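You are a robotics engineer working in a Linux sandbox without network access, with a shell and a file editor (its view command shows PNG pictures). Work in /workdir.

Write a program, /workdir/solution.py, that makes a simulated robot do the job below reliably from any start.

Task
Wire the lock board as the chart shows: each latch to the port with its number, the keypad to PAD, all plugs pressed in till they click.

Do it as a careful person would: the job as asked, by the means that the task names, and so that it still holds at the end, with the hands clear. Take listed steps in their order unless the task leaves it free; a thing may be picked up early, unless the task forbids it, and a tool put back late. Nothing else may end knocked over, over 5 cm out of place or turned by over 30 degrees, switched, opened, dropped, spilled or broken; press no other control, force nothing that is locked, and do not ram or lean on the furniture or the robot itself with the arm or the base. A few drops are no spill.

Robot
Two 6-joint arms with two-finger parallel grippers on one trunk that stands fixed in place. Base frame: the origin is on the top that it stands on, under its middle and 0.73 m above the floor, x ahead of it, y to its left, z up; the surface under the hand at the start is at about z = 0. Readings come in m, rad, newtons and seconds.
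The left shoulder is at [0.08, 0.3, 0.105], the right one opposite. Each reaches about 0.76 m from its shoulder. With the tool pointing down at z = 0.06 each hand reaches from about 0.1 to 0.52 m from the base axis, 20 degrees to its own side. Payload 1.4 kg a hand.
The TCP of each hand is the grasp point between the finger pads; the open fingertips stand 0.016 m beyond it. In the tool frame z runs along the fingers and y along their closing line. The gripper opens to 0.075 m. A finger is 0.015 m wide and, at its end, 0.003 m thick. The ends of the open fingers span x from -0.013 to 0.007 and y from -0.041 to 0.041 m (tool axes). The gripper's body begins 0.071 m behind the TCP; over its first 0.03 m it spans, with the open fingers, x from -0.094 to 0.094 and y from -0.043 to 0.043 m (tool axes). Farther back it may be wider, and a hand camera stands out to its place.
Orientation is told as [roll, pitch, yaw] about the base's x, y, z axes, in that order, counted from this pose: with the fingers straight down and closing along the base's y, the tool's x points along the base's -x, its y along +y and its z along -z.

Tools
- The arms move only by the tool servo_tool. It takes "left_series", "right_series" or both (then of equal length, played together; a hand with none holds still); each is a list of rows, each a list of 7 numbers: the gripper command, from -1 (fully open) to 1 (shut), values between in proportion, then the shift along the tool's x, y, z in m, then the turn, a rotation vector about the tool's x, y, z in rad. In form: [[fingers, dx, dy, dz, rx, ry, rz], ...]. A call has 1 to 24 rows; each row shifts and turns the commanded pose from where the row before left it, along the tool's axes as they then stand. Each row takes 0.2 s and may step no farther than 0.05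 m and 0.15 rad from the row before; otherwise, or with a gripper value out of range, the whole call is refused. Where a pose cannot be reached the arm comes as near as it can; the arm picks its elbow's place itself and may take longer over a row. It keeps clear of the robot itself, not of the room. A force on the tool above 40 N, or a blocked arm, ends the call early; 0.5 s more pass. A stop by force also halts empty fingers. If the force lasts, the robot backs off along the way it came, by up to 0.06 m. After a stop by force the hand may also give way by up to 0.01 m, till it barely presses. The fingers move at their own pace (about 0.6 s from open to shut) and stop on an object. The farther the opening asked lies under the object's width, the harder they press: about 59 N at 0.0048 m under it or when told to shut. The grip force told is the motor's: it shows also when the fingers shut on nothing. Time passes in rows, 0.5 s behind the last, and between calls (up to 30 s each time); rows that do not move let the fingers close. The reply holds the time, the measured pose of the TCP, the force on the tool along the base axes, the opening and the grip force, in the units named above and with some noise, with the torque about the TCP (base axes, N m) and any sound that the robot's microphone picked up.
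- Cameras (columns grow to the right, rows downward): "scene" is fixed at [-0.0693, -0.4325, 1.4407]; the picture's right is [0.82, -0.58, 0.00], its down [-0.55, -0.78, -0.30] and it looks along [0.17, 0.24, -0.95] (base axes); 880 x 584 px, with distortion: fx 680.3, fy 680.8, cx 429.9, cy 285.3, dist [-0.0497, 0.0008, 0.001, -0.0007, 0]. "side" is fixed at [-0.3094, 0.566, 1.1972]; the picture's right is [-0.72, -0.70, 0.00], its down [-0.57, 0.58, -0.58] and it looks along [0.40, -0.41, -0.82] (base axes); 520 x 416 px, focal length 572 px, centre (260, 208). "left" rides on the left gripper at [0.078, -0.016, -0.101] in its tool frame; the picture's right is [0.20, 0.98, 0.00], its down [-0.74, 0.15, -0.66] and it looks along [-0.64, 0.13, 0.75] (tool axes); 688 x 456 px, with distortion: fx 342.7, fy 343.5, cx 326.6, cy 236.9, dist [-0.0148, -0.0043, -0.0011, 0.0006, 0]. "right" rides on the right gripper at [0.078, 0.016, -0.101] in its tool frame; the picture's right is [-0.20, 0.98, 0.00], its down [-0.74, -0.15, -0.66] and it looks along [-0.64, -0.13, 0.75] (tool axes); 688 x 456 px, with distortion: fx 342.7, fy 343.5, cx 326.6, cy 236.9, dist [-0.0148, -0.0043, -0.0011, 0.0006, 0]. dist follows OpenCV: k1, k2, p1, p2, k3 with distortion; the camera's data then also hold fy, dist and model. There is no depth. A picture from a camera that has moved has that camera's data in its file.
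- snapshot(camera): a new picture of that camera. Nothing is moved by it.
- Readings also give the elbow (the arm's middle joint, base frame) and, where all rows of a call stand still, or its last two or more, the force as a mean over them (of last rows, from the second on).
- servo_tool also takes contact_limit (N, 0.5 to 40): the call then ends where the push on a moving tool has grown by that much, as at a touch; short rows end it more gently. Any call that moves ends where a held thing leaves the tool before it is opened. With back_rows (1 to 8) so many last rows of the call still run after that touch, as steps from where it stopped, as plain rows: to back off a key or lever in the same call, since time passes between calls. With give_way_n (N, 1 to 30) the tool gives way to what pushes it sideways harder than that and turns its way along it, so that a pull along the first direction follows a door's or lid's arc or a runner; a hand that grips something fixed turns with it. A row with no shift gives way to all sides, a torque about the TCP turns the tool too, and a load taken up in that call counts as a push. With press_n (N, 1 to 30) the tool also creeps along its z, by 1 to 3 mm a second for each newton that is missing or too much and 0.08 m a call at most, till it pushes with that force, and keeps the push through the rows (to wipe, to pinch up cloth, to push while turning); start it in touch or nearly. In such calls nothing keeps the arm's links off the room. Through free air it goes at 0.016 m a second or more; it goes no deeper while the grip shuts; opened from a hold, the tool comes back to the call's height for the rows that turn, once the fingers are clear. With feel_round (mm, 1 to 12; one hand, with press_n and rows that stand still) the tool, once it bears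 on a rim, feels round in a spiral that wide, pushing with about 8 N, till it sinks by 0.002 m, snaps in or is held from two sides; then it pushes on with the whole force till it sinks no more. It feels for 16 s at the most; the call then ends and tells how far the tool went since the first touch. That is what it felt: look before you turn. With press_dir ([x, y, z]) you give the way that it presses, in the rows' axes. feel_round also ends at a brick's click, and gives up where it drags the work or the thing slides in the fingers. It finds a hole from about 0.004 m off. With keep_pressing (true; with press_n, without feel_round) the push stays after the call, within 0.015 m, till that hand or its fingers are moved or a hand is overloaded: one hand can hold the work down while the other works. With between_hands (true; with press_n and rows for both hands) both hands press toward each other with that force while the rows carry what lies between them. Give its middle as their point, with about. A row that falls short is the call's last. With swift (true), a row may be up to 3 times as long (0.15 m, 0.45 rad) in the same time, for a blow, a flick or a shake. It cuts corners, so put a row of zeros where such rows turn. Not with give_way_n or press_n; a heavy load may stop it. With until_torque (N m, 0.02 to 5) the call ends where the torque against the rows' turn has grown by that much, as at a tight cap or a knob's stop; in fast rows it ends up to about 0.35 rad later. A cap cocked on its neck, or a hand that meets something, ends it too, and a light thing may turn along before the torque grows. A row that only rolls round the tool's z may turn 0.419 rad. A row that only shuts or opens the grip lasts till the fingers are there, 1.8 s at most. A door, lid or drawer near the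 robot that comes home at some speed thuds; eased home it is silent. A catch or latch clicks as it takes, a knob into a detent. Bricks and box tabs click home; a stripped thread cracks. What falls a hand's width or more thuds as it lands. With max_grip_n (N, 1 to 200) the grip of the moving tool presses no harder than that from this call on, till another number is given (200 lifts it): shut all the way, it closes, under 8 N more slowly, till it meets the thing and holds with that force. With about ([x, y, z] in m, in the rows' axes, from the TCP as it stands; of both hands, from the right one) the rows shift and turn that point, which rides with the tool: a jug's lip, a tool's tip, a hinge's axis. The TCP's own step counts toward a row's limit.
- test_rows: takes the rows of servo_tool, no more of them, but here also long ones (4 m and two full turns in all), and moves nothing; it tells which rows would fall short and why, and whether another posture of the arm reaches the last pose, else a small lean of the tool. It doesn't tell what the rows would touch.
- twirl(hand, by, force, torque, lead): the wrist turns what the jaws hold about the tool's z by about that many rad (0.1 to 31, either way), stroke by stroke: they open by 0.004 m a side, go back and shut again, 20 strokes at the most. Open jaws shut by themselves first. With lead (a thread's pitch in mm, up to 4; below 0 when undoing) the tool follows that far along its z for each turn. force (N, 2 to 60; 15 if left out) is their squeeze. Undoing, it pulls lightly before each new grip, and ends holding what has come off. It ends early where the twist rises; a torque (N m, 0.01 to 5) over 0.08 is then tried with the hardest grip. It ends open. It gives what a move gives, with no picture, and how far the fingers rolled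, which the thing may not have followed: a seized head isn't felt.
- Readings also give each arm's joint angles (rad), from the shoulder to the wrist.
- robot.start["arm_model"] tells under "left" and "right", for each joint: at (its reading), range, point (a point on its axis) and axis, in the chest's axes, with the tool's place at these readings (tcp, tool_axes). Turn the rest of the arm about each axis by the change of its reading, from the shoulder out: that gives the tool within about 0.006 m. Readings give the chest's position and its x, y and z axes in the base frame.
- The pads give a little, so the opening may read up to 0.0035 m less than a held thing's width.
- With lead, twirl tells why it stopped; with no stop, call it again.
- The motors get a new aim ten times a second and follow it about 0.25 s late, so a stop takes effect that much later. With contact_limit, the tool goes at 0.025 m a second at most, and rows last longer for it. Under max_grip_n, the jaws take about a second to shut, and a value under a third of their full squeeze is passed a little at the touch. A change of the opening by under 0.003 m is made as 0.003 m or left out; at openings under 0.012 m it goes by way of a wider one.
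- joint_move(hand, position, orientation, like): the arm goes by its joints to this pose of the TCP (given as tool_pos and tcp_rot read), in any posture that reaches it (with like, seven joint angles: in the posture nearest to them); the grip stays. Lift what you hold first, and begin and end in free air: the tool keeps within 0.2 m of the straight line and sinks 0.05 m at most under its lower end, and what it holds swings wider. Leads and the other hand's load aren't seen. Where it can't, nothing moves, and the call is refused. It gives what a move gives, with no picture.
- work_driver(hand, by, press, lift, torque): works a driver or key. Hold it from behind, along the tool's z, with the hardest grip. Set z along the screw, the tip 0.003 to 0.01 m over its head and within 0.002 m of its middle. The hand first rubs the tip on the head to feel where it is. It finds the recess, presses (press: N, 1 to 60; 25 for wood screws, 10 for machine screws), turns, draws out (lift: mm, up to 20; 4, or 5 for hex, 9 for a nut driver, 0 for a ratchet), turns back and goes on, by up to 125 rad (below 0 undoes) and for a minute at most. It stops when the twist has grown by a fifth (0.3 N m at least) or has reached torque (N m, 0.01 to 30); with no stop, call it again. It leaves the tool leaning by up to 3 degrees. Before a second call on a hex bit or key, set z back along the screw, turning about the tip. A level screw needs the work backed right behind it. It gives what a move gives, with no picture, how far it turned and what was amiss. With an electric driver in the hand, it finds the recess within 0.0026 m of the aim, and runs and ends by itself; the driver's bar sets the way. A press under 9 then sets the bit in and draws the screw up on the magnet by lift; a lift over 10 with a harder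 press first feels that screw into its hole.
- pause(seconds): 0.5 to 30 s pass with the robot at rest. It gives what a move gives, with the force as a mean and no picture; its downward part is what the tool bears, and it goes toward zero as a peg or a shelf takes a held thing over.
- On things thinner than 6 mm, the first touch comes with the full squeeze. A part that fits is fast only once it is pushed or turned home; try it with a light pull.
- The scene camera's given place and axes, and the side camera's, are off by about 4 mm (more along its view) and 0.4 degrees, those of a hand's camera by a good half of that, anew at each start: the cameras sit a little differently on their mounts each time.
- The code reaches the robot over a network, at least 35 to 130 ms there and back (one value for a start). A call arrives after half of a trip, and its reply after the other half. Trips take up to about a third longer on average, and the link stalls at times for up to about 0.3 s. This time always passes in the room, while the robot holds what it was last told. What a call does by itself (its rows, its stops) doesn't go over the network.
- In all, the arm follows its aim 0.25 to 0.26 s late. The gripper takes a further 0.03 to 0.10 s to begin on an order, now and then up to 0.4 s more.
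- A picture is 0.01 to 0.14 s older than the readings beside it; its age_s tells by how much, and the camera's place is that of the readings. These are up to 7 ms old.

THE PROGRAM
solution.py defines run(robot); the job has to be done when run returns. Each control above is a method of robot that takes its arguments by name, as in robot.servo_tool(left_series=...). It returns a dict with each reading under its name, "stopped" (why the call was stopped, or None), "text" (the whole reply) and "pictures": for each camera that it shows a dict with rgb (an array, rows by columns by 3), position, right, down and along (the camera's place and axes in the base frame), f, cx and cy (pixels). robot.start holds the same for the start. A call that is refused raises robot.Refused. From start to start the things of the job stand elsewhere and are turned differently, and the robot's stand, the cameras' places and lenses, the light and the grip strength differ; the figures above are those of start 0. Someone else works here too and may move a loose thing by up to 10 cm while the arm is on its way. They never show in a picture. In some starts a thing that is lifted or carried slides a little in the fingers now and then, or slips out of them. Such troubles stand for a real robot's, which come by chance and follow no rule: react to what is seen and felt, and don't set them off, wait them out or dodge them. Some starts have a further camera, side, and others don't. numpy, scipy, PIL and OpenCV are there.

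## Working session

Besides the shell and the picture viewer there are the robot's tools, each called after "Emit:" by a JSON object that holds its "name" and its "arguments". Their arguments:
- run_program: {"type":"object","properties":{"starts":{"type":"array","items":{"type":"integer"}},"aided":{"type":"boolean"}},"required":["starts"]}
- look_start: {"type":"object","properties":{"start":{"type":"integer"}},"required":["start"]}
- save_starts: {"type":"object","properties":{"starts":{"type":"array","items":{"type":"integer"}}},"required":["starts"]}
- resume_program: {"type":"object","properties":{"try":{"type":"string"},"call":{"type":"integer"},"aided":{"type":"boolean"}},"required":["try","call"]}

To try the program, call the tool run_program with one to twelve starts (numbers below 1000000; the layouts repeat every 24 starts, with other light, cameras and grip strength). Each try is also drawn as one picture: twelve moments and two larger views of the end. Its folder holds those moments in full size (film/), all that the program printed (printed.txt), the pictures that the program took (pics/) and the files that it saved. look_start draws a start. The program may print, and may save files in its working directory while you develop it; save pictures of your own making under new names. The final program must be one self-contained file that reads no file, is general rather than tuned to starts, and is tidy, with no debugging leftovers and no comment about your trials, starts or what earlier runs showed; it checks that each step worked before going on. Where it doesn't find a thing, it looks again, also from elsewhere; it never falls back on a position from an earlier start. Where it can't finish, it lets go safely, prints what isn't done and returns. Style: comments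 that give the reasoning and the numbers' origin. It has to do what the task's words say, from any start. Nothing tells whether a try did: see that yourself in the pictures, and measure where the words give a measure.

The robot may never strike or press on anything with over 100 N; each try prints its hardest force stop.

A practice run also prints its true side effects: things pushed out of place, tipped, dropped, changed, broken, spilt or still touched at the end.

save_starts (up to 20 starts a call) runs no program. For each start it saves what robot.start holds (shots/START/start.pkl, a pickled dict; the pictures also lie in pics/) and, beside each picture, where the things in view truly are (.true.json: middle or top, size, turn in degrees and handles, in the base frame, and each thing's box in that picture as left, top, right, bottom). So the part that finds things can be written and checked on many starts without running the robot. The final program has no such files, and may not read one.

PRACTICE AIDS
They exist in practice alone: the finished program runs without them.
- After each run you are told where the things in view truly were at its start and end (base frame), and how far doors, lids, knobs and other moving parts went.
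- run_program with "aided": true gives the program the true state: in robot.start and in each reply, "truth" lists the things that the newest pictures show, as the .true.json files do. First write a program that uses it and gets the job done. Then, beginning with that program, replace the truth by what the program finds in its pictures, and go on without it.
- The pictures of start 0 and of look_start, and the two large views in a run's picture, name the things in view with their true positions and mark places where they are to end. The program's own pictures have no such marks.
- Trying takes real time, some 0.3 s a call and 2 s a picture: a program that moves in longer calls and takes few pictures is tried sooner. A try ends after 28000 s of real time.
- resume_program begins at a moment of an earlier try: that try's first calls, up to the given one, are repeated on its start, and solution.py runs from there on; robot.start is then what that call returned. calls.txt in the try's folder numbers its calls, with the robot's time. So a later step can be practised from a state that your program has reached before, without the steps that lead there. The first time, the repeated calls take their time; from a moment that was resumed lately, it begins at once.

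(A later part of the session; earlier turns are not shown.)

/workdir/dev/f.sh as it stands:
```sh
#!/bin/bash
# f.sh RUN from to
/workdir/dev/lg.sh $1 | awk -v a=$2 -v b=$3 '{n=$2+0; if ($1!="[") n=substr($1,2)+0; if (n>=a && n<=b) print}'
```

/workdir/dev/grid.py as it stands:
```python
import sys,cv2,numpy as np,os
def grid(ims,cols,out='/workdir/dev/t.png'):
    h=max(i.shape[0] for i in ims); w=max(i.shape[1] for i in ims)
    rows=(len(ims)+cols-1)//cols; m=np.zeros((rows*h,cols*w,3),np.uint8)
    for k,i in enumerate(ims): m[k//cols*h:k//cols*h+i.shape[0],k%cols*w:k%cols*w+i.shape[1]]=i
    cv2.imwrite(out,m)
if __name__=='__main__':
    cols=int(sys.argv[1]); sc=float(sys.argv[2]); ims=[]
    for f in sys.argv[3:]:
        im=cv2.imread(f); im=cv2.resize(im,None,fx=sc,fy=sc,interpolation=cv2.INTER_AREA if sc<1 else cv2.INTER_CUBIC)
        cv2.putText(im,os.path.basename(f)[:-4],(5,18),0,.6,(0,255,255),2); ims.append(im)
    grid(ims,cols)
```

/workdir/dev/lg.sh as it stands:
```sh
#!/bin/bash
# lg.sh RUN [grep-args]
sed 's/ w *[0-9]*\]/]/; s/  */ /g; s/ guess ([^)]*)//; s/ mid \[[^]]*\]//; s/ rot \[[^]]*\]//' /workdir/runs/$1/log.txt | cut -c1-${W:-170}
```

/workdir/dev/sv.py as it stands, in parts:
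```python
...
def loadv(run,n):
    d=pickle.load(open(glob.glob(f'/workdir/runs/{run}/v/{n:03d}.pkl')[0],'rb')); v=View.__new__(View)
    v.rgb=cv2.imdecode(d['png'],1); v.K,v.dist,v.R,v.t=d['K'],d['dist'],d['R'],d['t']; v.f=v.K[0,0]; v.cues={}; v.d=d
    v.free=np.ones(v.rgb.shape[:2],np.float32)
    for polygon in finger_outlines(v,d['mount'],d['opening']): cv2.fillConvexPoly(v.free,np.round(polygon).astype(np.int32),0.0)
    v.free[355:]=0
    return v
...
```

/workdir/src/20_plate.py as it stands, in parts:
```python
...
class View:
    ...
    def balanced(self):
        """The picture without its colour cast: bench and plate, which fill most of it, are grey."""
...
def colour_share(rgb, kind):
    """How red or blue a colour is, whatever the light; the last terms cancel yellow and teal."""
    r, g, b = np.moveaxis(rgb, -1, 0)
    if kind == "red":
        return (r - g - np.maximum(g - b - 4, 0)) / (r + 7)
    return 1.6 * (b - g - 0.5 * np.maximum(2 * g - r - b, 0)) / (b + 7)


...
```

```bash
cd /workdir; W=170 dev/lg.sh 044_start105 | grep "CONNECT\|RECOVER\|!! .*stopped s\|pop\|LAYING\|END\|trace\|RAISED" | cut -c1-150 | head -120
```

```text
[ 3 5.5] === CONNECT blue keypad PAD
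[ 16 25.5] LAYING [-160. 50. 2.]
[ 51 83.6] === CONNECT blue PAD keypad
[ 55 86.4] trace [-151.6 91.7 9.5] 0.45; last [-137.4 139.3 -4.3] zmax 71
[ 55 86.4] END b[-151.6 91.7 9.5] hd72 tl91 y1.0 q0.90
[ 99 157.3] === CONNECT red latch 2 port 2
[ 114 193.7] LAYING [ -60. -250. 2.]
[ 142 252.1] === CONNECT red port 2 latch 2
[ 148 269.8] trace [ -4. -236.1 10.4] 0.47; last [ 13.4 -227.4 16.5] zmax 72
[ 148 269.8] END r[ -4. -236.1 10.4] hd-149 tl80 y0.1 q0.88
[ 152 280.2] RECOVER <run_path>.Setback: the plug is no longer where it was
[ 155 283.8] === CONNECT red port 2 latch 2
[ 160 293.5] trace [ -3.6 -237. 9.3] 0.35; last [ 2.9 -229.4 18.9] zmax 73
[ 160 293.5] END r[ -3.6 -237. 9.3] hd-149 tl80 y0.1 q0.90
[ 164 303.1] RECOVER <run_path>.Setback: the plug is no longer where it was
[ 167 306.8] === CONNECT red port 2 latch 2
[ 172 316.3] trace [ -2.5 -236.3 10.8] 0.34; last [ 16.7 -221.6 16.7] zmax 79
[ 172 316.3] END r[ -2.5 -236.3 10.8] hd-150 tl79 y1.0 q0.87
[ 172 316.3] LAYING [ 20. -270. 2.]
[ 182 346.0] !! servo_tool heard pop stopped None
[ 201 374.9] === CONNECT red port 2 latch 2
[ 201 374.9] LAYING [ 20. -270. 2.]
[ 212 398.1] !! servo_tool heard pop stopped None
[ 232 430.8] !! servo_tool heard snap stopped stopped in row 6 (left hand): the force on the tool passed its limit at 40 N (the readings are from afte
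[ 237 436.1] === CONNECT red port 2 latch 2
[ 241 442.0] trace [ 15.5 -256. 8.3] 0.72; last [ 291.4 -177.1 -1.3] zmax 80
[ 241 442.0] END r[ 15.5 -256. 8.3] hd-159 tl94 y0.1 q0.89
[ 244 452.1] RECOVER <run_path>.Setback: the plug is no longer where it was
[ 247 455.5] === CONNECT red port 2 latch 2
[ 251 460.3] trace [ 16.1 -254.8 8.7] 0.26; last [ 39.8 -242.9 16.1] zmax 76
[ 251 460.3] END r[ 16.1 -254.8 8.7] hd-159 tl89 y1.0 q0.91
[ 292 514.5] === CONNECT red latch 4 port 4
[ 302 534.3] LAYING [-140. -270. 2.]
[ 335 587.9] === CONNECT red port 4 latch 4
[ 339 595.7] trace [-151.8 -261. 8.3] 0.34; last [-136.5 -262.6 0.4] zmax 76
[ 339 595.7] END r[-151.8 -261. 8.3] hd177 tl90 y0.0 q0.93
[ 381 654.2] === CONNECT red latch 6 port 6
[ 391 674.5] LAYING [-140. -270. 2.]
[ 421 731.6] === CONNECT red port 6 latch 6
[ 426 742.5] trace [-122.5 -285.4 8.6] 0.55; last [28.1 5.7 33.5] zmax 80
[ 426 742.5] END r[-122.5 -285.4 8.6] hd-140 tl90 y1.0 q0.65
[ 475 807.9] RECOVER <run_path>.Setback: the plug sits badly in the fingers
[ 481 816.9] === CONNECT red port 6 latch 6
[ 485 823.9] trace last [ 9. -209.3 2.9] zmax 146
[ 487 828.3] trace [ -98.4 -236.5 8.5] 0.31; last [ -76.4 -250.3 -2.8] zmax 73
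[ 487 828.3] END r[ -98.4 -236.5 8.5] hd153 tl89 y1.0 q0.83
[ 561 932.0] === CONNECT red latch 1 port 1
[ 583 965.8] LAYING [-60. 270. 2.]
[ 619 1021.6] === CONNECT red port 1 latch 1
[ 623 1027.0] trace [-76.5 277.5 8.7] 0.36; last [-70.1 274.2 5.6] zmax 77
[ 623 1027.0] END r[-76.5 277.5 8.7] hd102 tl90 y0.0 q0.91
[ 651 1069.7] RECOVER <run_path>.Setback: the plug sits badly in the fingers
[ 657 1079.3] === CONNECT red port 1 latch 1
[ 661 1085.9] trace [-81.1 240. 15.8] 0.61; last [ 86.6 160.9 19. ] zmax 102
[ 661 1085.9] END r[-81.1 240. 15.8] hd167 tl64 y0.3 q0.89
[ 710 1138.7] RECOVER <run_path>.Setback: the plug sits badly in the fingers
[ 716 1146.7] === CONNECT red port 1 latch 1
[ 720 1150.8] trace last [-139.9 165.7 114.8] zmax 175
[ 722 1155.1] trace [-60.6 251.7 11.4] 4.29; last [120.9 106.8 135.1] zmax 181
[ 724 1158.3] trace [-60.6 251.7 10.4] 0.57; last [-24.2 232. 100. ] zmax 100
[ 724 1158.3] END r[-60.6 251.7 10.4] hd-149 tl86 y0.3 q0.87
[ 757 1197.8] RECOVER <run_path>.Setback: the fingers hold no plug by its body
[ 758 1198.3] !! servo_tool heard None stopped stopped in row 1 (left hand): the held thing left the tool; the commanded pose is now the measured one
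[ 762 1202.3] === CONNECT red port 1 latch 1
[ 762 1202.3] LAYING [-20. 310. 2.]
[ 772 1234.8] !! servo_tool heard pop stopped None
[ 830 1322.2] RECOVER <run_path>.Setback: the plug does not click into latch 1
[ 836 1330.7] === CONNECT red latch 1 port 1
[ 848 1353.6] LAYING [-20. 310. 2.]
[ 879 1414.5] === CONNECT red port 1 latch 1
[ 883 1421.7] trace [ 2.7 268.9 10. ] 0.57; [ 20.3 163. 24.1] 68.39; last [300.6 209.8 3.7] zmax 86
[ 885 1425.6] trace [ 2.5 268.9 13.1] 0.69; last [301.5 208.5 0.9] zmax 86
[ 885 1425.6] END r[ 2.5 268.9 13.1] hd155 tl76 y0.6 q0.74
[ 894 1442.1] RECOVER <run_path>.Setback: the fingers hold no plug by its body
[ 897 1445.8] === CONNECT red port 1 latch 1
[ 901 1453.0] trace [ 4. 286.5 7.6] 0.35; [ 24.4 154.1 10. ] 2.89; [ -17.2 -168.4 8.8] 265.60; last [ 34.1 273.6 9.2] zmax 71
[ 904 1462.4] trace [ 0.5 284.6 9.4] 0.38; [ -17.2 -168.4 8.8] 267.17; last [ 29.7 278.3 1. ] zmax 72
[ 904 1462.4] END r[ 0.5 284.6 9.4] hd160 tl91 y0.0 q0.97
[ 951 1520.0] RECOVER <run_path>.Setback: the plug sits badly in the fingers
[ 957 1528.5] === CONNECT red port 1 latch 1
[ 961 1536.1] trace [ 3.6 266. 9.8] 0.50; last [ 6.5 230.8 34.6] zmax 73
[ 961 1536.1] END r[ 3.6 266. 9.8] hd100 tl90 y1.0 q0.70
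[ 963 1542.8] RECOVER <run_path>.Setback: the plug is no longer where it was
[ 966 1546.3] === CONNECT red port 1 latch 1
[ 966 1546.3] LAYING [-60. 270. 2.]
[ 976 1576.8] !! servo_tool heard pop stopped None
[ 992 1603.0] === CONNECT red port 1 latch 1
[ 996 1609.0] trace [-37.4 252. 9.6] 0.49; [ 41.1 243.7 9.2] 0.64; last [ 3.8 196. 92.4] zmax 92
[ 998 1612.6] trace [-37.4 252.1 8.5] 0.47; [ 41.1 243.7 9.2] 0.63; last [-44.4 211.4 17.6] zmax 83
[1000 1619.9] trace [-40.4 247.8 10.9] 0.51; last [-42.5 209. 9.2] zmax 76
[1000 1619.9] END r[-40.4 247.8 10.9] hd72 tl91 y1.0 q0.81
[1022 1653.7] RECOVER <run_path>.Setback: the plug sits badly in the fingers
[1028 1663.6] === CONNECT red port 1 latch 1
[1032 1667.0] trace [ 45. 244.3 10.2] 0.42; last [-18.9 218.7 2.3] zmax 149
[1032 1667.0] END r[ 45. 244.3 10.2] hd-13 tl89 y0.4 q0.92
[1060 1702.7] RECOVER <run_path>.Setback: the plug sits badly in the fingers
[1066 1712.4] === CONNECT red port 1 latch 1
[1070 1719.9] trace [ 37.2 238. 8.6] 0.78; [-40.6 222.2 12.4] 1.02; last [ 45.6 165.6 19.2] zmax 80
[1072 1723.8] trace [ 38.1 237.7 7.4] 0.84; [-40.7 222.3 11.7] 0.97; last [ 28.6 242.8 69.8] zmax 80
[1074 1730.5] trace last [ -8.9 204.1 30.5] zmax 65
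[1076 1734.0] trace [ 30.7 235.1 11.2] 1.53; last [ 3.5 209.4 27.2] zmax 85
[1078 1739.6] trace [-35.9 221.7 8.3] 0.67; [ 33.1 238.1 10.3] 0.71; last [-72. 167.9 89.5] zmax 90
[1078 1739.6] END None
[1078 1739.6] LAYING [-60. 290. 2.]
[1088 1767.7] !! servo_tool heard pop stopped None
[1110 1801.5] === CONNECT red port 1 latch 1
[1110 1801.5] LAYING [-60. 290. 2.]
[1120 1827.8] !! servo_tool heard pop stopped None
[1139 1857.1] === CONNECT red port 1 latch 1
[1143 1862.4] trace [ -2.4 234.9 7.1] 0.36; [ 22.6 156.9 9.1] 0.43; [ 21.7 270.5 7.3] 0.52; last [-47.8 237.8 68.7] zmax 173
[1145 1865.7] trace [ -2.5 234. 10.3] 0.56; [ 21.3 270.6 8.4] 0.59; last [ 30.9 175.5 95.7] zmax 181
[1147 1872.8] trace [ 9.3 257. 20.1] 13.45; last [276.6 76.1 148.3] zmax 166
[1147 1872.8] END r[ 9.3 257. 20.1] hd162 tl91 y0.0 q0.69
[1188 1920.5] RECOVER <run_path>.Setback: the plug sits badly in the fingers
[1194 1928.4] === CONNECT red port 1 latch 1
[1198 1933.7] trace [ -4. 237.7 8.5] 0.34; [ 46.7 253.7 10.6] 0.47; last [ 58.4 136.4 68.9] zmax 181
[1200 1939.7] trace [ 44.9 253.4 11.2] 0.56; [ -4.2 237.8 6.3] 0.74; last [ 53.4 264. -1.5] zmax 80
[1203 1948.2] trace [ 46.3 254.5 11.3] 0.58; [ -4.1 238.1 7.7] 0.74; [ 22.8 157.3 11.5] 1.20; last [ 63.8 259.2 -0.8] zmax 85
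[1205 1955.8] trace last [ 66.1 259.2 -5.3] zmax 79
[1207 1960.7] trace [ -8.1 233.6 11. ] 9.61; [ 34.4 243.8 19.4] 18.24; last [291.7 163.8 174.1] zmax 178
```

```bash
cd /workdir; W=220 dev/f.sh 044_start105 142 166; cat dev/sv.py; cat src/30_plug.py
```

```text
[ 142 252.1] === CONNECT red port 2 latch 2
[ 144 256.9] v40 right [-104.6 -189.1 224.5] f-0 t44 r1 marks 37 d[-0.7 -0.7 -4.2] 
[ 144 256.9] plugs (0.3s) r[ -43.9 -311.5 8.5] hd93 tl90 y1.0 q0.92; r[ -93.2 -323.1 7.8] hd96 tl90 y0.0 q0.90; r[ -4. -236.8 12. ] hd-147 tl77 y0.3 q0.78
[ 148 269.8] v41 left [ -24.5 -122.5 157. ] f120 t-14 r-0 marks 7 d[-0.3 0.8 1.1] 
[ 148 269.8] plugs (2.0s) r[ -93.3 -322.1 8.1] hd96 tl90 y0.0 q0.93; r[ -44.1 -310.2 8.4] hd93 tl90 y0.0 q0.91; r[ -4. -236.1 10.4] hd-149 tl80 y0.1 q0.88; r[ 184. -169.5 14.4] hd-16 tl62 y0.8 q0.45; r[ 120.8 -177.9 10.3
[ 148 269.8] trace [ -4. -236.1 10.4] 0.47; last [ 13.4 -227.4 16.5] zmax 72
[ 148 269.8] END r[ -4. -236.1 10.4] hd-149 tl80 y0.1 q0.88
[ 148 269.8] best of 1: 8.9 r[ -4. -236.1 10.4] hd-149 tl80 y0.1 q0.88 left [ -1.3 -233.7 18.6] f-150 t5 r-4
[ 150 278.1] v42 left [ 0.6 -225.9 72.8] f-150 t4 r-4 marks 10 d[ 0.8 0.4 -0. ] 
[ 150 278.1] track r[ -3.7 -237.6 10. ] hd-149 tl78 y1.0 q0.81 
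[ 150 278.1] grasp 6.7 [ -2.1 -236.5 18.8] f-149 t-7 r-1 (x3.0 y0.0 z8.5 a85) 0.032
[ 152 280.2] v43 left [ -4.6 -235.8 37.8] f-149 t-7 r-1 marks 9 d[-1.2 -0.3 -0. ] 
[ 152 280.2] plugs (0.0s) 
[ 152 280.2] RECOVER <run_path>.Setback: the plug is no longer where it was
[ 155 283.8] === CONNECT red port 2 latch 2
[ 157 286.8] v44 left [ 13. -125.4 161.6] f-90 t30 r-0 marks 24 d[-1.6 -0.6 -0.3] 
[ 157 286.8] plugs (0.3s) r[-231.2 -202.4 9.4] hd85 tl90 y0.0 q0.93; r[-279. -198.5 9. ] hd85 tl90 y0.0 q0.93; r[ -3.5 -237.2 9.4] hd-151 tl89 y1.0 q0.81
[ 160 293.5] v45 left [ -24.8 -122.2 159.1] f120 t-15 r-1 marks 7 d[-0.3 0.1 0.6] 
[ 160 293.5] plugs (0.8s) r[ -43.9 -310.8 7.5] hd93 tl90 y0.0 q0.92; r[ -93.3 -322.8 7.3] hd96 tl90 y0.0 q0.91; r[ -3.6 -237. 9.3] hd-149 tl80 y0.1 q0.90
[ 160 293.5] trace [ -3.6 -237. 9.3] 0.35; last [ 2.9 -229.4 18.9] zmax 73
[ 160 293.5] END r[ -3.6 -237. 9.3] hd-149 tl80 y0.1 q0.90
[ 160 293.5] best of 1: 15.9 r[ -3.6 -237. 9.3] hd-149 tl80 y0.1 q0.90 left [ -0.8 -234.5 19.5] f-149 t5 r-4
[ 162 301.4] v46 left [ 0.3 -227.7 73.5] f-150 t4 r-4 marks 10 d[ 0.6 1.3 -0.6] 
[ 162 301.4] track r[ -1.6 -236.2 4. ] hd-149 tl81 y0.0 q0.83 
[ 162 301.4] grasp 9.6 [ 0.4 -235. 12.7] f-149 t-4 r-0 (x3.0 y0.0 z8.5 a85) 0.032
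[ 164 303.1] v47 left [ -2.6 -232.1 28.6] f-149 t-4 r0 marks 3 d[-0.2 -0.5 0.1] 
[ 164 303.1] plugs (0.1s) 
[ 164 303.1] RECOVER <run_path>.Setback: the plug is no longer where it was
# show saved views: sv.py RUN n n n [crop]
from env import *
def loadv(run,n):
    d=pickle.load(open(glob.glob(f'/workdir/runs/{run}/v/{n:03d}.pkl')[0],'rb')); v=View.__new__(View)
    v.rgb=cv2.imdecode(d['png'],1); v.K,v.dist,v.R,v.t=d['K'],d['dist'],d['R'],d['t']; v.f=v.K[0,0]; v.cues={}; v.d=d
    v.free=np.ones(v.rgb.shape[:2],np.float32)
    for polygon in finger_outlines(v,d['mount'],d['opening']): cv2.fillConvexPoly(v.free,np.round(polygon).astype(np.int32),0.0)
    v.free[355:]=0
    return v
def crop(v,k=2.5):
    im=cv2.resize(logshow(v.rgb)[120:310,250:420],None,fx=k,fy=k,interpolation=cv2.INTER_CUBIC); return im
if __name__=='__main__':
    run=sys.argv[1]; c='crop' in sys.argv; ims=[]
    for n in [int(a) for a in sys.argv[2:] if a!='crop']:
        v=loadv(run,n); im=crop(v) if c else v.rgb[:370,:,::-1].copy()
        cv2.putText(im,str(n),(5,20),0,.7,(0,255,255),2); ims.append(im)
    grid(ims,4 if c else 2)
# ---------------------------------------------------------------------------
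# Plugs in pictures
# ---------------------------------------------------------------------------
# A pose is a pair (axes, place). A plug's own axes: z toward its nose, y across its wider side,
# origin in the middle of its body.

CORNERS = np.array([[a, b, c] for a in (-1, 1) for b in (-1, 1) for c in (-1, 1)], float)


def ring(radius, z):
    a = np.arange(12) * np.pi / 6
    return np.c_[radius * np.cos(a), radius * np.sin(a), np.full(12, z)]


class PlugShape:
    """Body, strain relief, the cord's first bit and the nose as convex parts; sizes in mm."""

    def __init__(self, half, rounding, sleeve, nose):
        self.half, rounding, sleeve, nose = (np.array(v) / 1000 for v in (half, rounding, sleeve, nose))
        end = self.half[2]
        self.tip = end + nose[2]
        bulges = [b / norm(b) for b in (CORNERS[1:] + 1)]
        self.body = np.vstack([CORNERS * (self.half - rounding * (1 - b)) for b in bulges])
        self.sleeve = np.vstack([ring(sleeve[0], -end), ring(sleeve[1], -end - sleeve[3])])
        self.cord = np.vstack([ring(sleeve[2], -end - sleeve[3]), ring(sleeve[2], -end - sleeve[3] - 0.005)])
        self.nose = CORNERS * [nose[0], nose[1], nose[2] / 2] + [0, 0, end + nose[2] / 2]


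SHAPE = {"red": PlugShape((7.0, 7.5, 13.0), 1.7, (4.3, 2.5, 1.75, 9.4), (2.4, 2.4, 9)),
         "blue": PlugShape((7.0, 7.5, 13.0), 1.7, (4.3, 2.5, 1.75, 9.4), (4, 6, 12))}
# Blur and glare let a plug's colour end this many pixels inside its outline, give or take.
SHRINK = 0.35, 0.2


def lying(x, y, yaw, z):
    """Pose of a plug that lies flat with its nose toward the heading `yaw`."""
    nose = heading(yaw)
    return np.array([UP, np.cross(nose, UP), nose]).T, np.array([x, y, z])


def placed(points, pose):
    return points @ pose[0].T + pose[1]


def outline_of(view, points, pose):
    return hull(view.project(placed(points, pose)))


def outline_points(view, shape, pose):
    """The plug's own points that draw its coloured outline, one a pixel, and their normals."""
    parts = shape.body, shape.sleeve, shape.cord
    pixels = [view.project(placed(part, pose)) for part in parts]
    order = [cv2.convexHull(p.astype(np.float32), returnPoints=False)[:, 0] for p in pixels]
    nose = outline_of(view, shape.nose, pose)
    points, normals = [], []
    for k, part in enumerate(parts):
        corners = pixels[k][order[k]]
        edge = np.roll(corners, -1, 0) - corners
        length = np.linalg.norm(edge, axis=1) + 1e-9
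        s = np.arange(0, min(length.sum(), 400))
        i = np.searchsorted(np.cumsum(length), s)
        share = ((s - np.cumsum(length)[i]) / length[i] + 1)[:, None]
        at, normal = corners[i] + share * edge[i], np.c_[edge[i, 1], -edge[i, 0]] / length[i, None]
        keep = np.min([outside(pixels[j][order[j]], at + 1.5 * normal) for j in range(3) if j != k], 0) > 0.4
        keep &= np.min([outside(pixels[j][order[j]], at) for j in range(3) if j != k], 0) > 0.4
        # Near the nose its face may or may not show, and the cord goes on beyond its first bit.
        point = part[order[k]][i] * (1 - share) + part[np.roll(order[k], -1)][i] * share
        keep &= point[:, 2] > shape.cord[:, 2].min() + 1e-4
        if pose[0][:, 2] @ (view.t - pose[1]) > shape.half[2]:
            keep &= outside(nose, at) > 1.5
        points.append(point[keep])
        normals.append(normal[keep])
    return np.vstack(points), np.vstack(normals)


def colour_edges(view, kind, pixels, normals, reach):
    """How far along the normals the colour ends, within `reach`, and where it clearly does."""
    steps = np.arange(-reach - 2.5, reach + 2.6, 0.5)
    at = (pixels[:, None] + normals[:, None] * steps[:, None]).astype(np.float32)
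    rgb = cv2.remap(view.balanced(), at, None, cv2.INTER_LINEAR, borderMode=cv2.BORDER_REPLICATE)
    smooth = (rgb[:, :-2] + rgb[:, 1:-1] + rgb[:, 2:]) / 3
    inner, outer = smooth[:, :-8], smooth[:, 8:]
    share = colour_share(inner, kind)
    ends = (colour_share(outer, kind) < 0.2) & ((share > 0.3) | (share > 0.08) & (outer.sum(2) > 2 * inner.sum(2)))
    level = np.log(rgb + 8)
    steep = np.linalg.norm(level[:, 3:-7] - level[:, 7:-3], axis=2) * ends
    n, i = np.arange(len(pixels)), steep.argmax(1)
    inner, outer = inner[n, i], outer[n, i]
    # The area under the blurred step tells where a sharp one would stand; blur mixes light,
    # which is the grey level to the power 2.2.
    contrast = inner ** 2.2 - outer ** 2.2
    across = rgb[n[:, None], i[:, None] + np.arange(1, 10)] ** 2.2 - outer[:, None] ** 2.2
    area = np.clip((across * contrast[:, None]).sum(2) / ((contrast ** 2).sum(1)[:, None] + 1), -0.2, 1.2).sum(1)
    offset = steps[i + 1] - 0.25 + 0.5 * area
    return offset, (steep[n, i] > 0.12) & (np.linalg.norm(inner - outer, axis=1) > 10) & (np.abs(offset) < reach + 0.5)


def plug_edges(view, kind, pose, reach):
    """Outline points, the pixels where they are seen and their normals; and how many were sought."""
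    points, normals = outline_points(view, SHAPE[kind], pose)
    pixels = view.project(placed(points, pose))
    free = view.free_at(pixels) & view.free_at(pixels - 2 * normals)
    if not free.any():
        return points[:0], pixels[:0], normals[:0], 0
    points, pixels, normals = points[free], pixels[free], normals[free]
    offset, found = colour_edges(view, kind, pixels, normals, reach)
    return points[found], (pixels + normals * offset[:, None])[found], normals[found], len(points)


def fit_plug(view, kind, pose_of, x0, spread, start=None, also=lambda pose: []):
    """Fit pose_of(x) to the plug's outline; `also` adds misfits in units of their noise.

    Also gives the share of the outline that agrees.
    """
    x = np.r_[x0 if start is None else start, SHRINK[0]]
    for reach in (4, 2.5, 1.5):
        points, pixels, normals, sought = plug_edges(view, kind, pose_of(x[:-1]), reach)
        if len(points) < 12:
            return x[:-1], 0.0

        def off_edges(x):
            return ((view.project(placed(points, pose_of(x[:-1]))) - pixels) * normals).sum(1) - x[-1]

        # Neighbouring points err alike, so it takes nine of them to make one measurement.
        scale = 0.3 * reach
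        x = robust_fit(lambda x: np.r_[off_edges(x), np.repeat(also(pose_of(x[:-1])), 9) * scale],
                       np.r_[x0, SHRINK[0]], np.r_[spread, SHRINK[1]] / 3, scale, x, 3)
    return x[:-1], np.exp(-0.5 * (off_edges(x) / 0.7) ** 2).sum() / sought


def cover(view, kind, axes, places):
    """For many poses at once: coloured less uncoloured area under the plug, in square pixels."""
    half, mask = SHAPE[kind].half, view.colour(kind)
    to_camera = np.einsum("nij,ni->nj", axes, view.t - places)
    far = np.linalg.norm(to_camera, axis=1, keepdims=True)
    to_camera /= far
    grid = np.array([[1, a, b] for a in (-0.75, -0.25, 0.25, 0.75) for b in (-0.75, -0.25, 0.25, 0.75)])
    points, areas = [], []
    for k in range(3):                          # the three faces that are turned to the camera
        points.append(np.roll(grid, k, 1) * half * np.where(np.arange(3) == k, np.sign(to_camera), 1)[:, None])
        areas.append(np.abs(to_camera[:, k:k + 1]) * np.full(16, half.prod() / half[k] / 4))
    # Strain relief and cord count double, the nose against the colour: they tell the ends apart.
    z = np.array([-16, -19, -22, -26, -30, 17, 20]) / 1000
    area = 2 * np.array([22, 19, 16, 13, 13, -8, -8]) * 1e-6
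    end_on = np.abs(to_camera[:, 2:])
    side_on = np.sqrt(1 - end_on ** 2)
    points.append(np.broadcast_to(z[:, None] * UP, (len(axes), len(z), 3)))
    areas.append(area * side_on * ((np.abs(z) - half[2]) * side_on > half[0] * end_on))
    world = np.concatenate(points, 1) @ axes.transpose(0, 2, 1) + places[:, None]
    return (view.sample(mask, world) * np.hstack(areas)).sum(1) * (view.f / far[:, 0]) ** 2


class Held:
    """A plug between the pads: its place in the tool frame, and its nose's angle from the fingers'
    direction toward the camera's side. `across` tells that the pads span its wider side."""

    def __init__(self, kind, across, place, angle):
        self.kind, self.across, self.place, self.angle = kind, across, np.array(place, float), angle
        self.pose = rot_y(angle) @ rot_z(0 if across else np.pi / 2), self.place
        self.tip = placed(SHAPE[kind].tip * UP, self.pose)

    def at(self, place, angle):
        return Held(self.kind, self.across, place, angle)


def fit_held(view, guess, shift, turn):
    """The fit's quality and the plug, within that shift and turn of the guess; the view is in tool axes."""
    def pose_of(x):
        return guess.at(x[:3], x[3]).pose

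    x0, steps = np.r_[guess.place * [1, 0, 1], guess.angle], np.linspace(-1, 1, 11)
    grid = x0 + np.array([[a * shift, 0, b * shift, c * turn] for c in steps for a in steps for b in steps])
    axes = Rotation.from_euler("y", grid[:, 3]).as_matrix()
    score = cover(view, guess.kind, axes, grid[:, :3]).reshape(len(steps), -1)
    starts = grid.reshape(len(steps), -1, 4)
    x, quality = max((fit_plug(view, guess.kind, pose_of, x0, [shift, 0.0006, shift, turn], start[k])
                      for start, k in zip(starts, score.argmax(1))), key=lambda fit: fit[1])
    return quality, guess.at(x[:3], x[3])


def attitudes():
    """Axes for every way a plug may stand, nose down first; its body is all but square."""
    return np.array([rot_z(2 * np.pi * k / n) @ rot_y(np.pi - np.radians(tilt)) @ rot_z(np.radians(roll))
                     for tilt, n in ((0, 1), (18, 6), (36, 12), (54, 16), (72, 20), (90, 24), (112, 16))
                     for k in range(n) for roll in (0, 30, 60)])


ATTITUDES = attitudes()
FLAT = np.array([lying(0, 0, yaw, 0)[0] for yaw in np.arange(32) * np.pi / 16])


class Plug:
    """A plug as seen: its pose, the share of its outline that agreed, and the level of the ground under it."""

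    def __init__(self, kind, pose, quality=1.0, ground=0.0):
        self.kind, self.axes, self.place, self.quality, self.ground = kind, pose[0], pose[1], quality, ground
        self.pose, self.nose = pose, pose[0][:, 2]
        self.flat = abs(self.nose[2]) < 0.15


def lowest(kind, pose):
    return placed(np.vstack([SHAPE[kind].body, SHAPE[kind].nose]), pose)[:, 2].min()


def refine_plug(view, kind, pose, flat, ground):
    """The plug near a guessed pose. One that lies flat can only turn about the vertical."""
    ray = pose[1] - view.t
    far = norm(ray)
    frame = np.linalg.svd(ray[None])[2].T

    def pose_of(x):
        return rot(x[3:]) @ pose[0], pose[1] + frame @ x[:3]

    # Most plugs rest on the ground; the plate adds 3 mm to the bench.
    lean = 0.03 if flat else 0.7
    x, quality = fit_plug(view, kind, pose_of, np.zeros(6), [0.1 * far, 0.02, 0.02, lean, lean, 0.7],
                          also=lambda pose: [(lowest(kind, pose) - ground - 0.001) / 0.003])
    # A plug that is largely hidden fits too easily.
    shown = view.shows(placed(np.vstack([SHAPE[kind].body, SHAPE[kind].sleeve]), pose_of(x))).mean()
    return Plug(kind, pose_of(x), quality * min(1.0, shown / 0.85), ground)


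def either_side(view, plug):
    """The plug as it is or rolled by a quarter, whichever fits better; its sides differ by 1 mm only."""
    fits = [refine_plug(view, plug.kind, (plug.axes @ rot_z(roll), plug.place), plug.flat, plug.ground)
            for roll in (0, np.pi / 2)]
    return max(fits, key=lambda fit: fit.quality + 0.02 * (fit is fits[0]))


def rise_of(view, plug):
    """How far a seated plug seems raised, and the weight of that sight (1 / mm2); None if it isn't seen.

    It is not seen if its colour fails to fill its place, or if it stands as high as before its click, 6 mm.
    """
    def pose_of(x):
        # Its cord leans it by up to 3 degrees about the end of its nose, which could pass for a rise.
        lean = rot([x[2], x[3], 0])
        return lean @ plug.axes @ rot_z(x[0]), plug.place + x[1] * UP + 0.02 * (lean[:, 2] - UP)

    x, quality = fit_plug(view, plug.kind, pose_of, np.zeros(4), [0.3, 0.012, 0.05, 0.05])
    core = np.array([CORNERS * SHAPE[plug.kind].half * [a, a, b] for a in (0.1, 0.5) for b in (0.2, 0.6)])
    filled = view.sample(view.colour(plug.kind), placed(core, plug.pose)).mean()
    # A cord of the other colour may cross it; then its outline has to make up for that.
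    if not (filled > -0.2 and x[1] < 0.0042 if quality > 0.45 else filled > 0.55):
        return None
    # A full outline is placed to 0.25 pixels. With its rounded top, a plug at home seems 0.35 mm low.
    pixels_per_mm = norm(np.diff(view.project([plug.place, plug.place + 0.001 * UP]), axis=0))
    return x[1] + 0.00035, (quality * pixels_per_mm / 0.25) ** 2 * (quality > 0.3)


def mate_of(plug, others):
    """The other plug of an untouched lead, if it is among these: level, parallel, and 48 mm beside it."""
    for other in others:
        between = other.place - plug.place
        if (plug.flat and other.flat and plug.nose @ other.nose > 0.97 and abs(norm(between) - 0.048) < 0.006
                and abs(between @ plug.nose) < 0.007):
            return other
    return None


def plug_at(view, kind, place, ground):
    """The plug that best explains the coloured patch round the line of sight to `place`."""
    shifts = np.array([[a, b] for a in (-1, 0, 1) for b in (-1, 0, 1)]) @ view.R[:, :2].T * 0.003
    best = None
    for axes in (FLAT, ATTITUDES):
        score = cover(view, kind, np.repeat(axes, 9, 0), place + np.tile(shifts, (len(axes), 1))).reshape(-1, 9)
        left = score.max(1)
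        for _ in range(1 if axes is FLAT else 4):
            k = left.argmax()
            plug = refine_plug(view, kind, (axes[k], place + shifts[score[k].argmax()]), axes is FLAT, ground)
            # Lying flat is by far the likeliest, so another attitude must fit clearly better.
            if best is None or plug.quality > best.quality + 0.05 * best.flat:
                best = plug
            left[axes[:, :, 2] @ axes[k, :, 2] > 0.93] = -np.inf
        if best.quality > 0.82:
            break
    return either_side(view, best)


def plugs_in(view, kind, wanted, ground_at, height):
    """The plugs in a picture, sought where the colour is as thick as one at about that height over the ground."""
    depth = cv2.distanceTransform((view.colour(kind) > 0.2).astype(np.uint8), cv2.DIST_L2, 5)
    rows, cols = np.nonzero((depth >= cv2.dilate(depth, np.ones((7, 7)))) & (depth > 2.5))
    tried, found = [], []
    for k in np.argsort(-depth[rows, cols]):
        ray = view.rays([cols[k], rows[k]])[0]
        ground = ground_at(view.t + ray * (TOP + height - view.t[2]) / min(ray[2], -1e-6))
        far = (ground + height - view.t[2]) / min(ray[2], -1e-6)
        place = view.t + far * ray
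        # A body is 5 to 10 mm from its middle to its outline, a cord 2 mm.
        if (ray[2] > -0.3 or not 0.0045 < depth[rows[k], cols[k]] * far / view.f < 0.015 or not wanted(place)
                or any(norm(place - other) < 0.012 for other in tried)):
            continue
        tried.append(place)
        plug = plug_at(view, kind, place, ground)
        if plug.quality > 0.4:
            found.append(plug)
    found.sort(key=lambda plug: -plug.quality)
    return [plug for k, plug in enumerate(found) if all(norm(plug.place - o.place) > 0.012 for o in found[:k])]
```

```bash
cd /workdir; cat src/10_base.py
```

```text
"""Wire the lock board: each latch to the port with its number, the keypad to PAD.

The scene camera finds the plate and the loose leads. All that needs millimetres is done by the
hands' own cameras: the plate's print tells each arm where it truly is, and a plug's outline
tells how it lies on the bench or sits in the fingers. For each of the fourteen plugs a hand

  1. takes it: a spare lead's first plug, or the second one, found by following the cord;
  2. turns it upright in its fingers against the side of a box;
  3. stands it beside its socket, then in the socket's mouth, and pushes till it clicks.

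A step that fails raises a Setback; the hand lets go, looks again and tries anew. At the end
all plugs are looked at, and those that a cord has drawn up or out are put home again.
Lengths are in m and forces in N, unless a comment says otherwise.
"""

import contextlib
import copy
import itertools

import cv2
import numpy as np
from scipy.ndimage import map_coordinates
from scipy.spatial.distance import cdist
from scipy.spatial.transform import Rotation

# ---------------------------------------------------------------------------
# Rotations and the arms' kinematics
# ---------------------------------------------------------------------------

UP = np.array([0.0, 0.0, 1.0])
TOOL_DOWN = np.diag([-1.0, 1.0, -1.0])    # tool axes at roll = pitch = yaw = 0
SIDE = {"left": 1, "right": -1}

# Joint ranges and link sizes are those of robot.start["arm_model"]; the third joint is a dummy.
# The elbow is straight at 0.24 rad, where the arm loses its hold on the tool, so it stays bent.
Q_LOW = np.array([-2.583, -1.536, -1.0, 0.4, -1.536, 0.035, -2.059])
Q_HIGH = np.array([3.019, 2.059, 1.0, 3.054, 1.536, 3.107, 2.059])
UPPER_ARM = 0.264
FOREARM = np.array([0.245, 0.0, 0.06])
WRIST_DROP = 0.074                        # from the wrist's pitch axis to its yaw axis
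WRIST_TO_TCP = np.array([0.044, 0.0, 0.1663])


def rot_x(a):
    c, s = np.cos(a), np.sin(a)
    return np.array([[1, 0, 0], [0, c, -s], [0, s, c]])


def rot_y(a):
    c, s = np.cos(a), np.sin(a)
    return np.array([[c, 0, s], [0, 1, 0], [-s, 0, c]])


def rot_z(a):
    c, s = np.cos(a), np.sin(a)
    return np.array([[c, -s, 0], [s, c, 0], [0, 0, 1]])


def rot(vector):
    return cv2.Rodrigues(np.array(vector, float))[0]


def rot_vector(R):
    return Rotation.from_matrix(R).as_rotvec()


def norm(v):
    return float(np.linalg.norm(v))


def first(option):
    return option[0]


def heading(angle):
    return np.array([np.cos(angle), np.sin(angle), 0.0])


def tool_axes(facing, tilt=0.0):
    """Fingers down, the camera's side of the hand toward the heading `facing`.

    A positive tilt swings the fingertips toward that heading and so raises the camera.
    """
    return rot_z(facing + np.pi) @ rot_y(tilt) @ TOOL_DOWN


def facing_of(R):
    return np.arctan2(R[0, 1], -R[1, 1])


def arm_base(hand):
    return np.array([0.06, 0.3 * SIDE[hand], 0.105])


def forward(hand, q):
    """TCP, tool axes and the joints' centres (shoulder, elbow, wrist pitch, wrist yaw)."""
    s = SIDE[hand]
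    turn = rot_z(-s * q[0])
    fore = q[1] + q[3] - np.pi / 2
    wrist = turn @ rot_y(fore + q[4] - np.pi / 2)
    shoulder = arm_base(hand) + 0.02 * turn[:, 0]
    elbow = shoulder + turn @ rot_y(q[1])[:, 2] * UPPER_ARM
    pitch = elbow + turn @ rot_y(fore) @ FOREARM
    yaw = pitch - WRIST_DROP * wrist[:, 2]
    R = wrist @ rot_x(s * (q[5] - np.pi / 2)) @ rot_z(s * q[6]) @ TOOL_DOWN
    return yaw + R @ WRIST_TO_TCP, R, (shoulder, elbow, pitch, yaw)


def inverse(hand, p, R):
    """Joint angles (elbow up) for a pose, whatever their ranges; None if the arm is too short."""
    s = SIDE[hand]
    w = p - R @ WRIST_TO_TCP - arm_base(hand)
    azimuth = np.arctan2(w[1], w[0])
    M = rot_z(-azimuth) @ R @ TOOL_DOWN
    pitch = np.arctan2(M[0, 2], M[2, 2])
    u = np.hypot(w[0], w[1]) + WRIST_DROP * np.sin(pitch) - 0.02
    v = w[2] + WRIST_DROP * np.cos(pitch)
    a, b, d = UPPER_ARM, norm(FOREARM), np.hypot(u, v)
    if not 0.05 < d < a + b - 0.001:
        return None
    q1 = np.arctan2(u, v) - np.arccos((a * a + d * d - b * b) / (2 * a * d))
    q3 = np.pi - np.arccos((a * a + b * b - d * d) / (2 * a * b)) + np.arctan2(FOREARM[2], FOREARM[0])
    return np.array([-s * azimuth, q1, 0.0, q3, pitch + np.pi - q1 - q3,
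                     np.pi / 2 - s * np.arcsin(M[1, 2]), s * np.arctan2(M[1, 0], M[1, 1])])


def outreach(q):
    """How far the wrist is ahead of the arm's upright axis; on it, the arm can't follow the tool."""
    fore = q[1] + q[3] - np.pi / 2
    return 0.02 + UPPER_ARM * np.sin(q[1]) + rot_y(fore)[0] @ FOREARM + WRIST_DROP * np.cos(fore + q[4])


def joint_margin(q):
    return -1.0 if q is None else min(*(q - Q_LOW), *(Q_HIGH - q), 10 * (outreach(q) - 0.06))


def slope(function, x, step):
    """Jacobian by central differences; `step` is one number or one for each unknown."""
    step = np.broadcast_to(step, len(x))
    return np.array([(function(x + d) - function(x - d)) / (2 * h) for d, h in zip(np.diag(step), step)]).T


def robust_fit(misfit, x0, spread, scale, start=None, rounds=6):
    """Gauss-Newton fit of x, a priori x0 +- spread, in which misfits beyond `scale` fade out."""
    x = np.array(x0 if start is None else start, float)
    spread = np.asarray(spread, float)
    for _ in range(rounds):
        e, J = misfit(x), slope(misfit, x, spread * 0.02) * spread
        w = 1 / (scale ** 2 + e ** 2)
        x += spread * np.linalg.solve(J.T @ (J * w[:, None]) + np.eye(len(x)), -J.T @ (w * e) - (x - x0) / spread)
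    return x
```

```bash
cd /workdir/dev; python3 sv.py 044_start105 42 43 46 47; sed -n 1,120p ../src/20_plate.py
```

```text
# ---------------------------------------------------------------------------
# Pictures
# ---------------------------------------------------------------------------

class View:
    """A picture with its lens and the camera's pose (columns of R: right, down, along)."""

    def __init__(self, picture):
        self.rgb = np.ascontiguousarray(picture["rgb"])
        self.f = picture["f"]
        self.K = np.array([[self.f, 0, picture["cx"]], [0, picture.get("fy", self.f), picture["cy"]], [0, 0, 1.0]])
        self.dist = np.array(picture.get("dist", np.zeros(5)), float)
        u, _, vt = np.linalg.svd(np.array([picture[k] for k in ("right", "down", "along")]).T)
        self.R, self.t = u @ vt, np.array(picture["position"], float)
        self.free = np.ones(self.rgb.shape[:2], np.float32)     # 0 where the hand hides the room
        self.cues = {}

    def seen_from(self, pose):
        view = copy.copy(self)
        view.R, view.t = pose
        return view

    def project(self, points, pose=None):
        R, t = pose or (self.R, self.t)
        Q = (np.asarray(points, float) - t) @ R
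        z = np.maximum(Q[..., 2], 1e-3)
        x, y = np.clip(Q[..., 0] / z, -1.6, 1.6), np.clip(Q[..., 1] / z, -1.6, 1.6)
        k1, k2, p1, p2, k3 = self.dist
        r = x * x + y * y
        g = 1 + r * (k1 + r * (k2 + r * k3))
        uv = np.stack([self.K[0, 0] * (x * g + 2 * p1 * x * y + p2 * (r + 2 * x * x)) + self.K[0, 2],
                       self.K[1, 1] * (y * g + p1 * (r + 2 * y * y) + 2 * p2 * x * y) + self.K[1, 2]], -1)
        uv[Q[..., 2] < 1e-3] = -1e3
        return uv

    def rays(self, pixels):
        flat = cv2.undistortPoints(np.array(pixels, float).reshape(-1, 1, 2), self.K, self.dist).reshape(-1, 2)
        return np.c_[flat, np.ones(len(flat))] @ self.R.T

    def sample(self, image, points):
        return cv2.remap(image, self.project(points).astype(np.float32), None, cv2.INTER_LINEAR)

    def free_at(self, pixels):
        return map_coordinates(self.free, [pixels[:, 1], pixels[:, 0]], order=0) > 0.5

    def shows(self, points):
        return self.free_at(self.project(np.reshape(points, (-1, 3))))

    def balanced(self):
        """The picture without its colour cast: bench and plate, which fill most of it, are grey."""
        if "grey" not in self.cues:
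            image = cv2.GaussianBlur(self.rgb.astype(np.float32), (0, 0), 0.6)
            some = image[::6, ::6].reshape(-1, 3)
            level = some.mean(1)
            grey = some[(level > 60) & (np.ptp(some, axis=1) < 0.25 * level)]
            if len(grey) > 50:
                image /= np.median(grey / grey.mean(1, keepdims=True), 0)
            self.cues["grey"] = image
        return self.cues["grey"]

    def colour(self, kind):
        """+1 on red or blue, -1 off it, 0 where the hand hides the room."""
        if kind not in self.cues:
            share = colour_share(cv2.GaussianBlur(self.balanced(), (0, 0), 0.6), kind)
            self.cues[kind] = np.clip((share - 0.25) / 0.1, -1, 1)
        return np.where(self.free > 0, self.cues[kind], np.maximum(self.cues[kind], 0))


def colour_share(rgb, kind):
    """How red or blue a colour is, whatever the light; the last terms cancel yellow and teal."""
    r, g, b = np.moveaxis(rgb, -1, 0)
    if kind == "red":
        return (r - g - np.maximum(g - b - 4, 0)) / (r + 7)
    return 1.6 * (b - g - 0.5 * np.maximum(2 * g - r - b, 0)) / (b + 7)


def hull(pixels):
    return cv2.convexHull(pixels.astype(np.float32), clockwise=False)[:, 0].astype(float)


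def outside(polygon, pixels):
    """Distance of pixels outside a convex polygon; negative within."""
    edge = np.roll(polygon, -1, 0) - polygon
    normal = np.c_[edge[:, 1], -edge[:, 0]] / (np.linalg.norm(edge, axis=1)[:, None] + 1e-9)
    return (pixels @ normal.T - (polygon * normal).sum(1)).max(1)


def along_outline(polygon, spacing, corner):
    """Points along a convex polygon, `corner` pixels clear of its corners, with outward normals."""
    rows = [np.zeros((0, 4))]
    for a, b in zip(polygon, np.roll(polygon, -1, 0)):
        length = norm(b - a)
        d = (b - a) / max(length, 1e-9)
        rows += [np.r_[a + s * d, d[1], -d[0]][None] for s in np.arange(corner, min(length, 400) - corner, spacing)]
    rows = np.vstack(rows)
    return rows[:, :2], rows[:, 2:]


def profiles(image, points, normals, steps, order=1):
    at = points[:, None] + normals[:, None] * steps[:, None]
    return map_coordinates(image, [at[..., 1], at[..., 0]], order=order)


def masked_match(image, mask, template, noise):
    """Normalised correlation over the unmasked pixels; 0 where most of the pattern is hidden."""
    def corr(a, b):
        return cv2.matchTemplate(a, b, cv2.TM_CCORR)

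    T, I, ones = template - template.mean(), (image - image.mean()) * mask, np.ones_like(template)
    n, sum_i, sum_t = corr(mask, ones) + 1e-3, corr(I, ones), corr(mask, T)
    var_i = np.maximum(corr(I * I, ones) - sum_i ** 2 / n, 0)
    var_t = np.maximum(corr(mask, T * T) - sum_t ** 2 / n, 0)
    score = (corr(I, T) - sum_i * sum_t / n) / np.sqrt((var_i + n * noise ** 2) * var_t + 1e-3)
    return np.where(var_t > 0.55 * (T * T).sum(), score, 0)


def peak(score):
    """Row and column of the maximum to a fraction of a pixel, and its height (0 on the rim)."""
    i, j = np.unravel_index(score.argmax(), score.shape)
    if not (0 < i < score.shape[0] - 1 and 0 < j < score.shape[1] - 1):
```

View /workdir/dev/t.png

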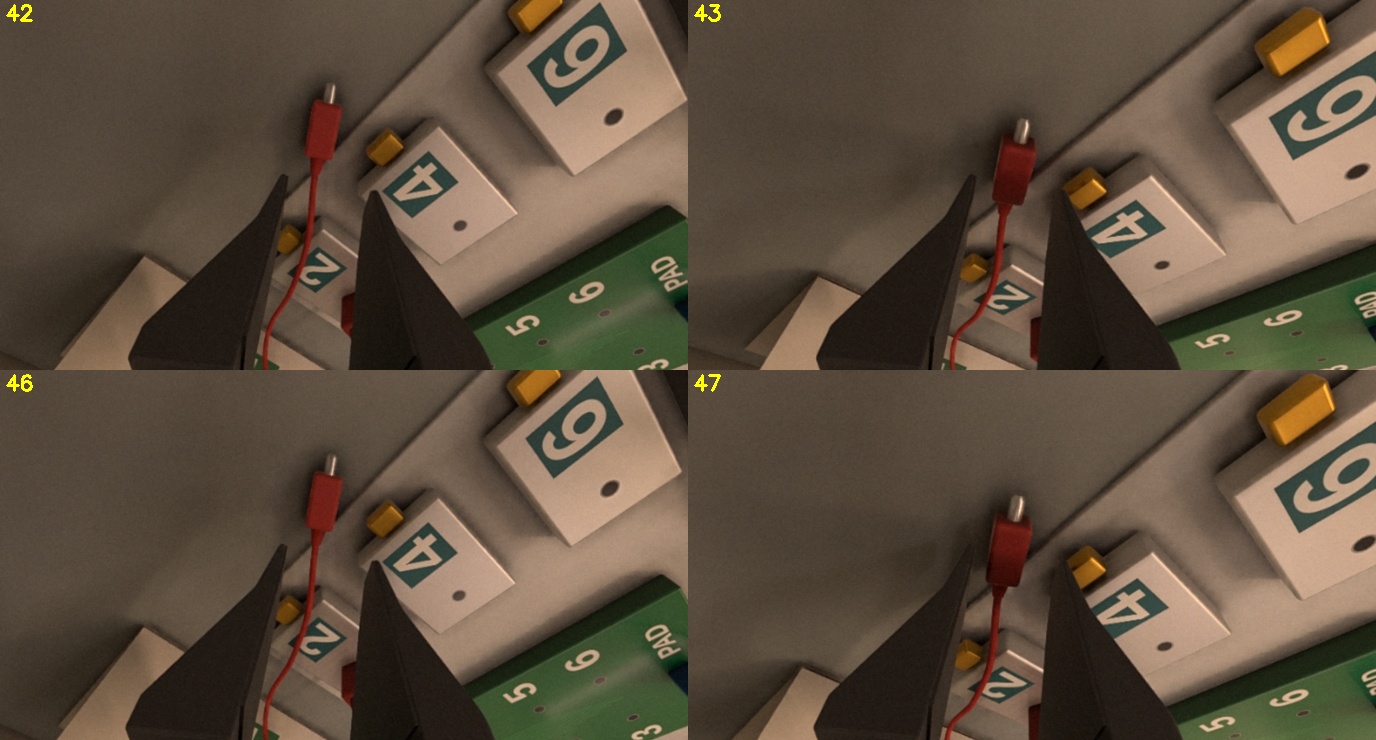

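```bash
cd /workdir/dev; cat env.py; cat > t1.py <<'E'
from sv import *
for n in (42,43,46,47):
    v=loadv('044_start105',n)
    image = cv2.GaussianBlur(v.rgb.astype(np.float32), (0, 0), 0.6)
    some = image[::6, ::6].reshape(-1, 3); level = some.mean(1)
    grey = some[(level > 60) & (np.ptp(some, axis=1) < 0.25 * level)]
    print(n,len(some),len(grey),np.median(grey / grey.mean(1, keepdims=True), 0) if len(grey) else None, np.median(some[level>60]/level[level>60,None],0), np.median(colour_share(v.balanced(),'red')[50:150,100:250]))
E
python3 t1.py
```

```text
import glob,json,pickle,time,sys
for _f in sorted(glob.glob('/workdir/src/[0-8]*.py')): exec(compile(open(_f).read(),_f,'exec'))
np.set_printoptions(precision=4,suppress=True,linewidth=200)
from grid import grid
def load(s): return pickle.load(open(f'/workdir/shots/{s}/start.pkl','rb'))
def loadview(f):
    c=json.load(open(f[:-4]+'.json')); c['rgb']=cv2.imread(f)[:,:,::-1].copy(); return View(c)
def drawplug(view,kind,pose,im,k=1,o=(0,0)):
    s=SHAPE[kind]
    for P,col in((s.body,(0,255,0)),(s.sleeve,(255,255,0)),(s.nose,(0,255,255))):
        cv2.polylines(im,[(((outline_of(view,P,pose)-o+.5)*k-.5)*8).astype(np.int32)],True,col,1,cv2.LINE_AA,3)
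def loadkept(f):
    d=pickle.load(open(f,'rb')); v=View.__new__(View)
    v.rgb,v.K,v.dist,v.R,v.t=d['rgb'],d['K'],d['dist'],d['R'],d['t']; v.free=d['free'].astype(np.float32); v.f=v.K[0,0]; v.cues={}; v.extra=d['extra']
    return v
def logshow(rgb):
    g=np.log(rgb[...,::-1].astype(np.float32)+4)-np.log(4); return np.clip(g/np.log(55)*255,0,255).astype(np.uint8)
D=np.degrees; Rd=np.radians
def scatter(x,y,title='',lim=None,size=(420,300),cols=None):
    im=np.full((size[1],size[0],3),255,np.uint8)
    x0,x1,y0,y1=lim or (min(x),max(x),min(y),max(y))
    P=lambda a,b:(int((a-x0)/(x1-x0)*size[0]),int((y1-b)/(y1-y0)*size[1]))
    st=lambda r:10**np.floor(np.log10(r/2.01))/2*(1 if r/10**np.floor(np.log10(r/2.01))<8 else 2)
    for a in np.arange(np.ceil(x0/st(x1-x0)),x1/st(x1-x0))*st(x1-x0): cv2.line(im,P(a,y0),P(a,y1),(150,)*3 if abs(a)<1e-9 else (225,)*3); cv2.putText(im,f'{a:g}',(P(a,0)[0]+1,size[1]-3),0,.35,(0,0,0))
    for b in np.arange(np.ceil(y0/st(y1-y0)),y1/st(y1-y0))*st(y1-y0): cv2.line(im,P(x0,b),P(x1,b),(150,)*3 if abs(b)<1e-9 else (225,)*3); cv2.putText(im,f'{b:g}',(2,P(0,b)[1]-2),0,.35,(0,0,0))
    for i,(a,b) in enumerate(zip(x,y)): cv2.circle(im,P(a,b),2,cols[i] if cols else (200,0,0),-1)
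    cv2.putText(im,title,(40,15),0,.5,(0,0,200)); cv2.rectangle(im,(0,0),(size[0]-1,size[1]-1),(0,0,0)); return im
42 8740 50 [1.0673 1.0455 0.8864] [1.1853 0.9969 0.8169] 0.034817267
43 8740 94 [1.0004 1.0835 0.9129] [1.1851 0.9986 0.8157] 0.20012987
46 8740 49 [1.0656 1.0459 0.881 ] [1.1847 0.9974 0.8169] 0.033682875
47 8740 105 [0.9564 1.099  0.9411] [1.1842 0.9984 0.8172] 0.24184276
```

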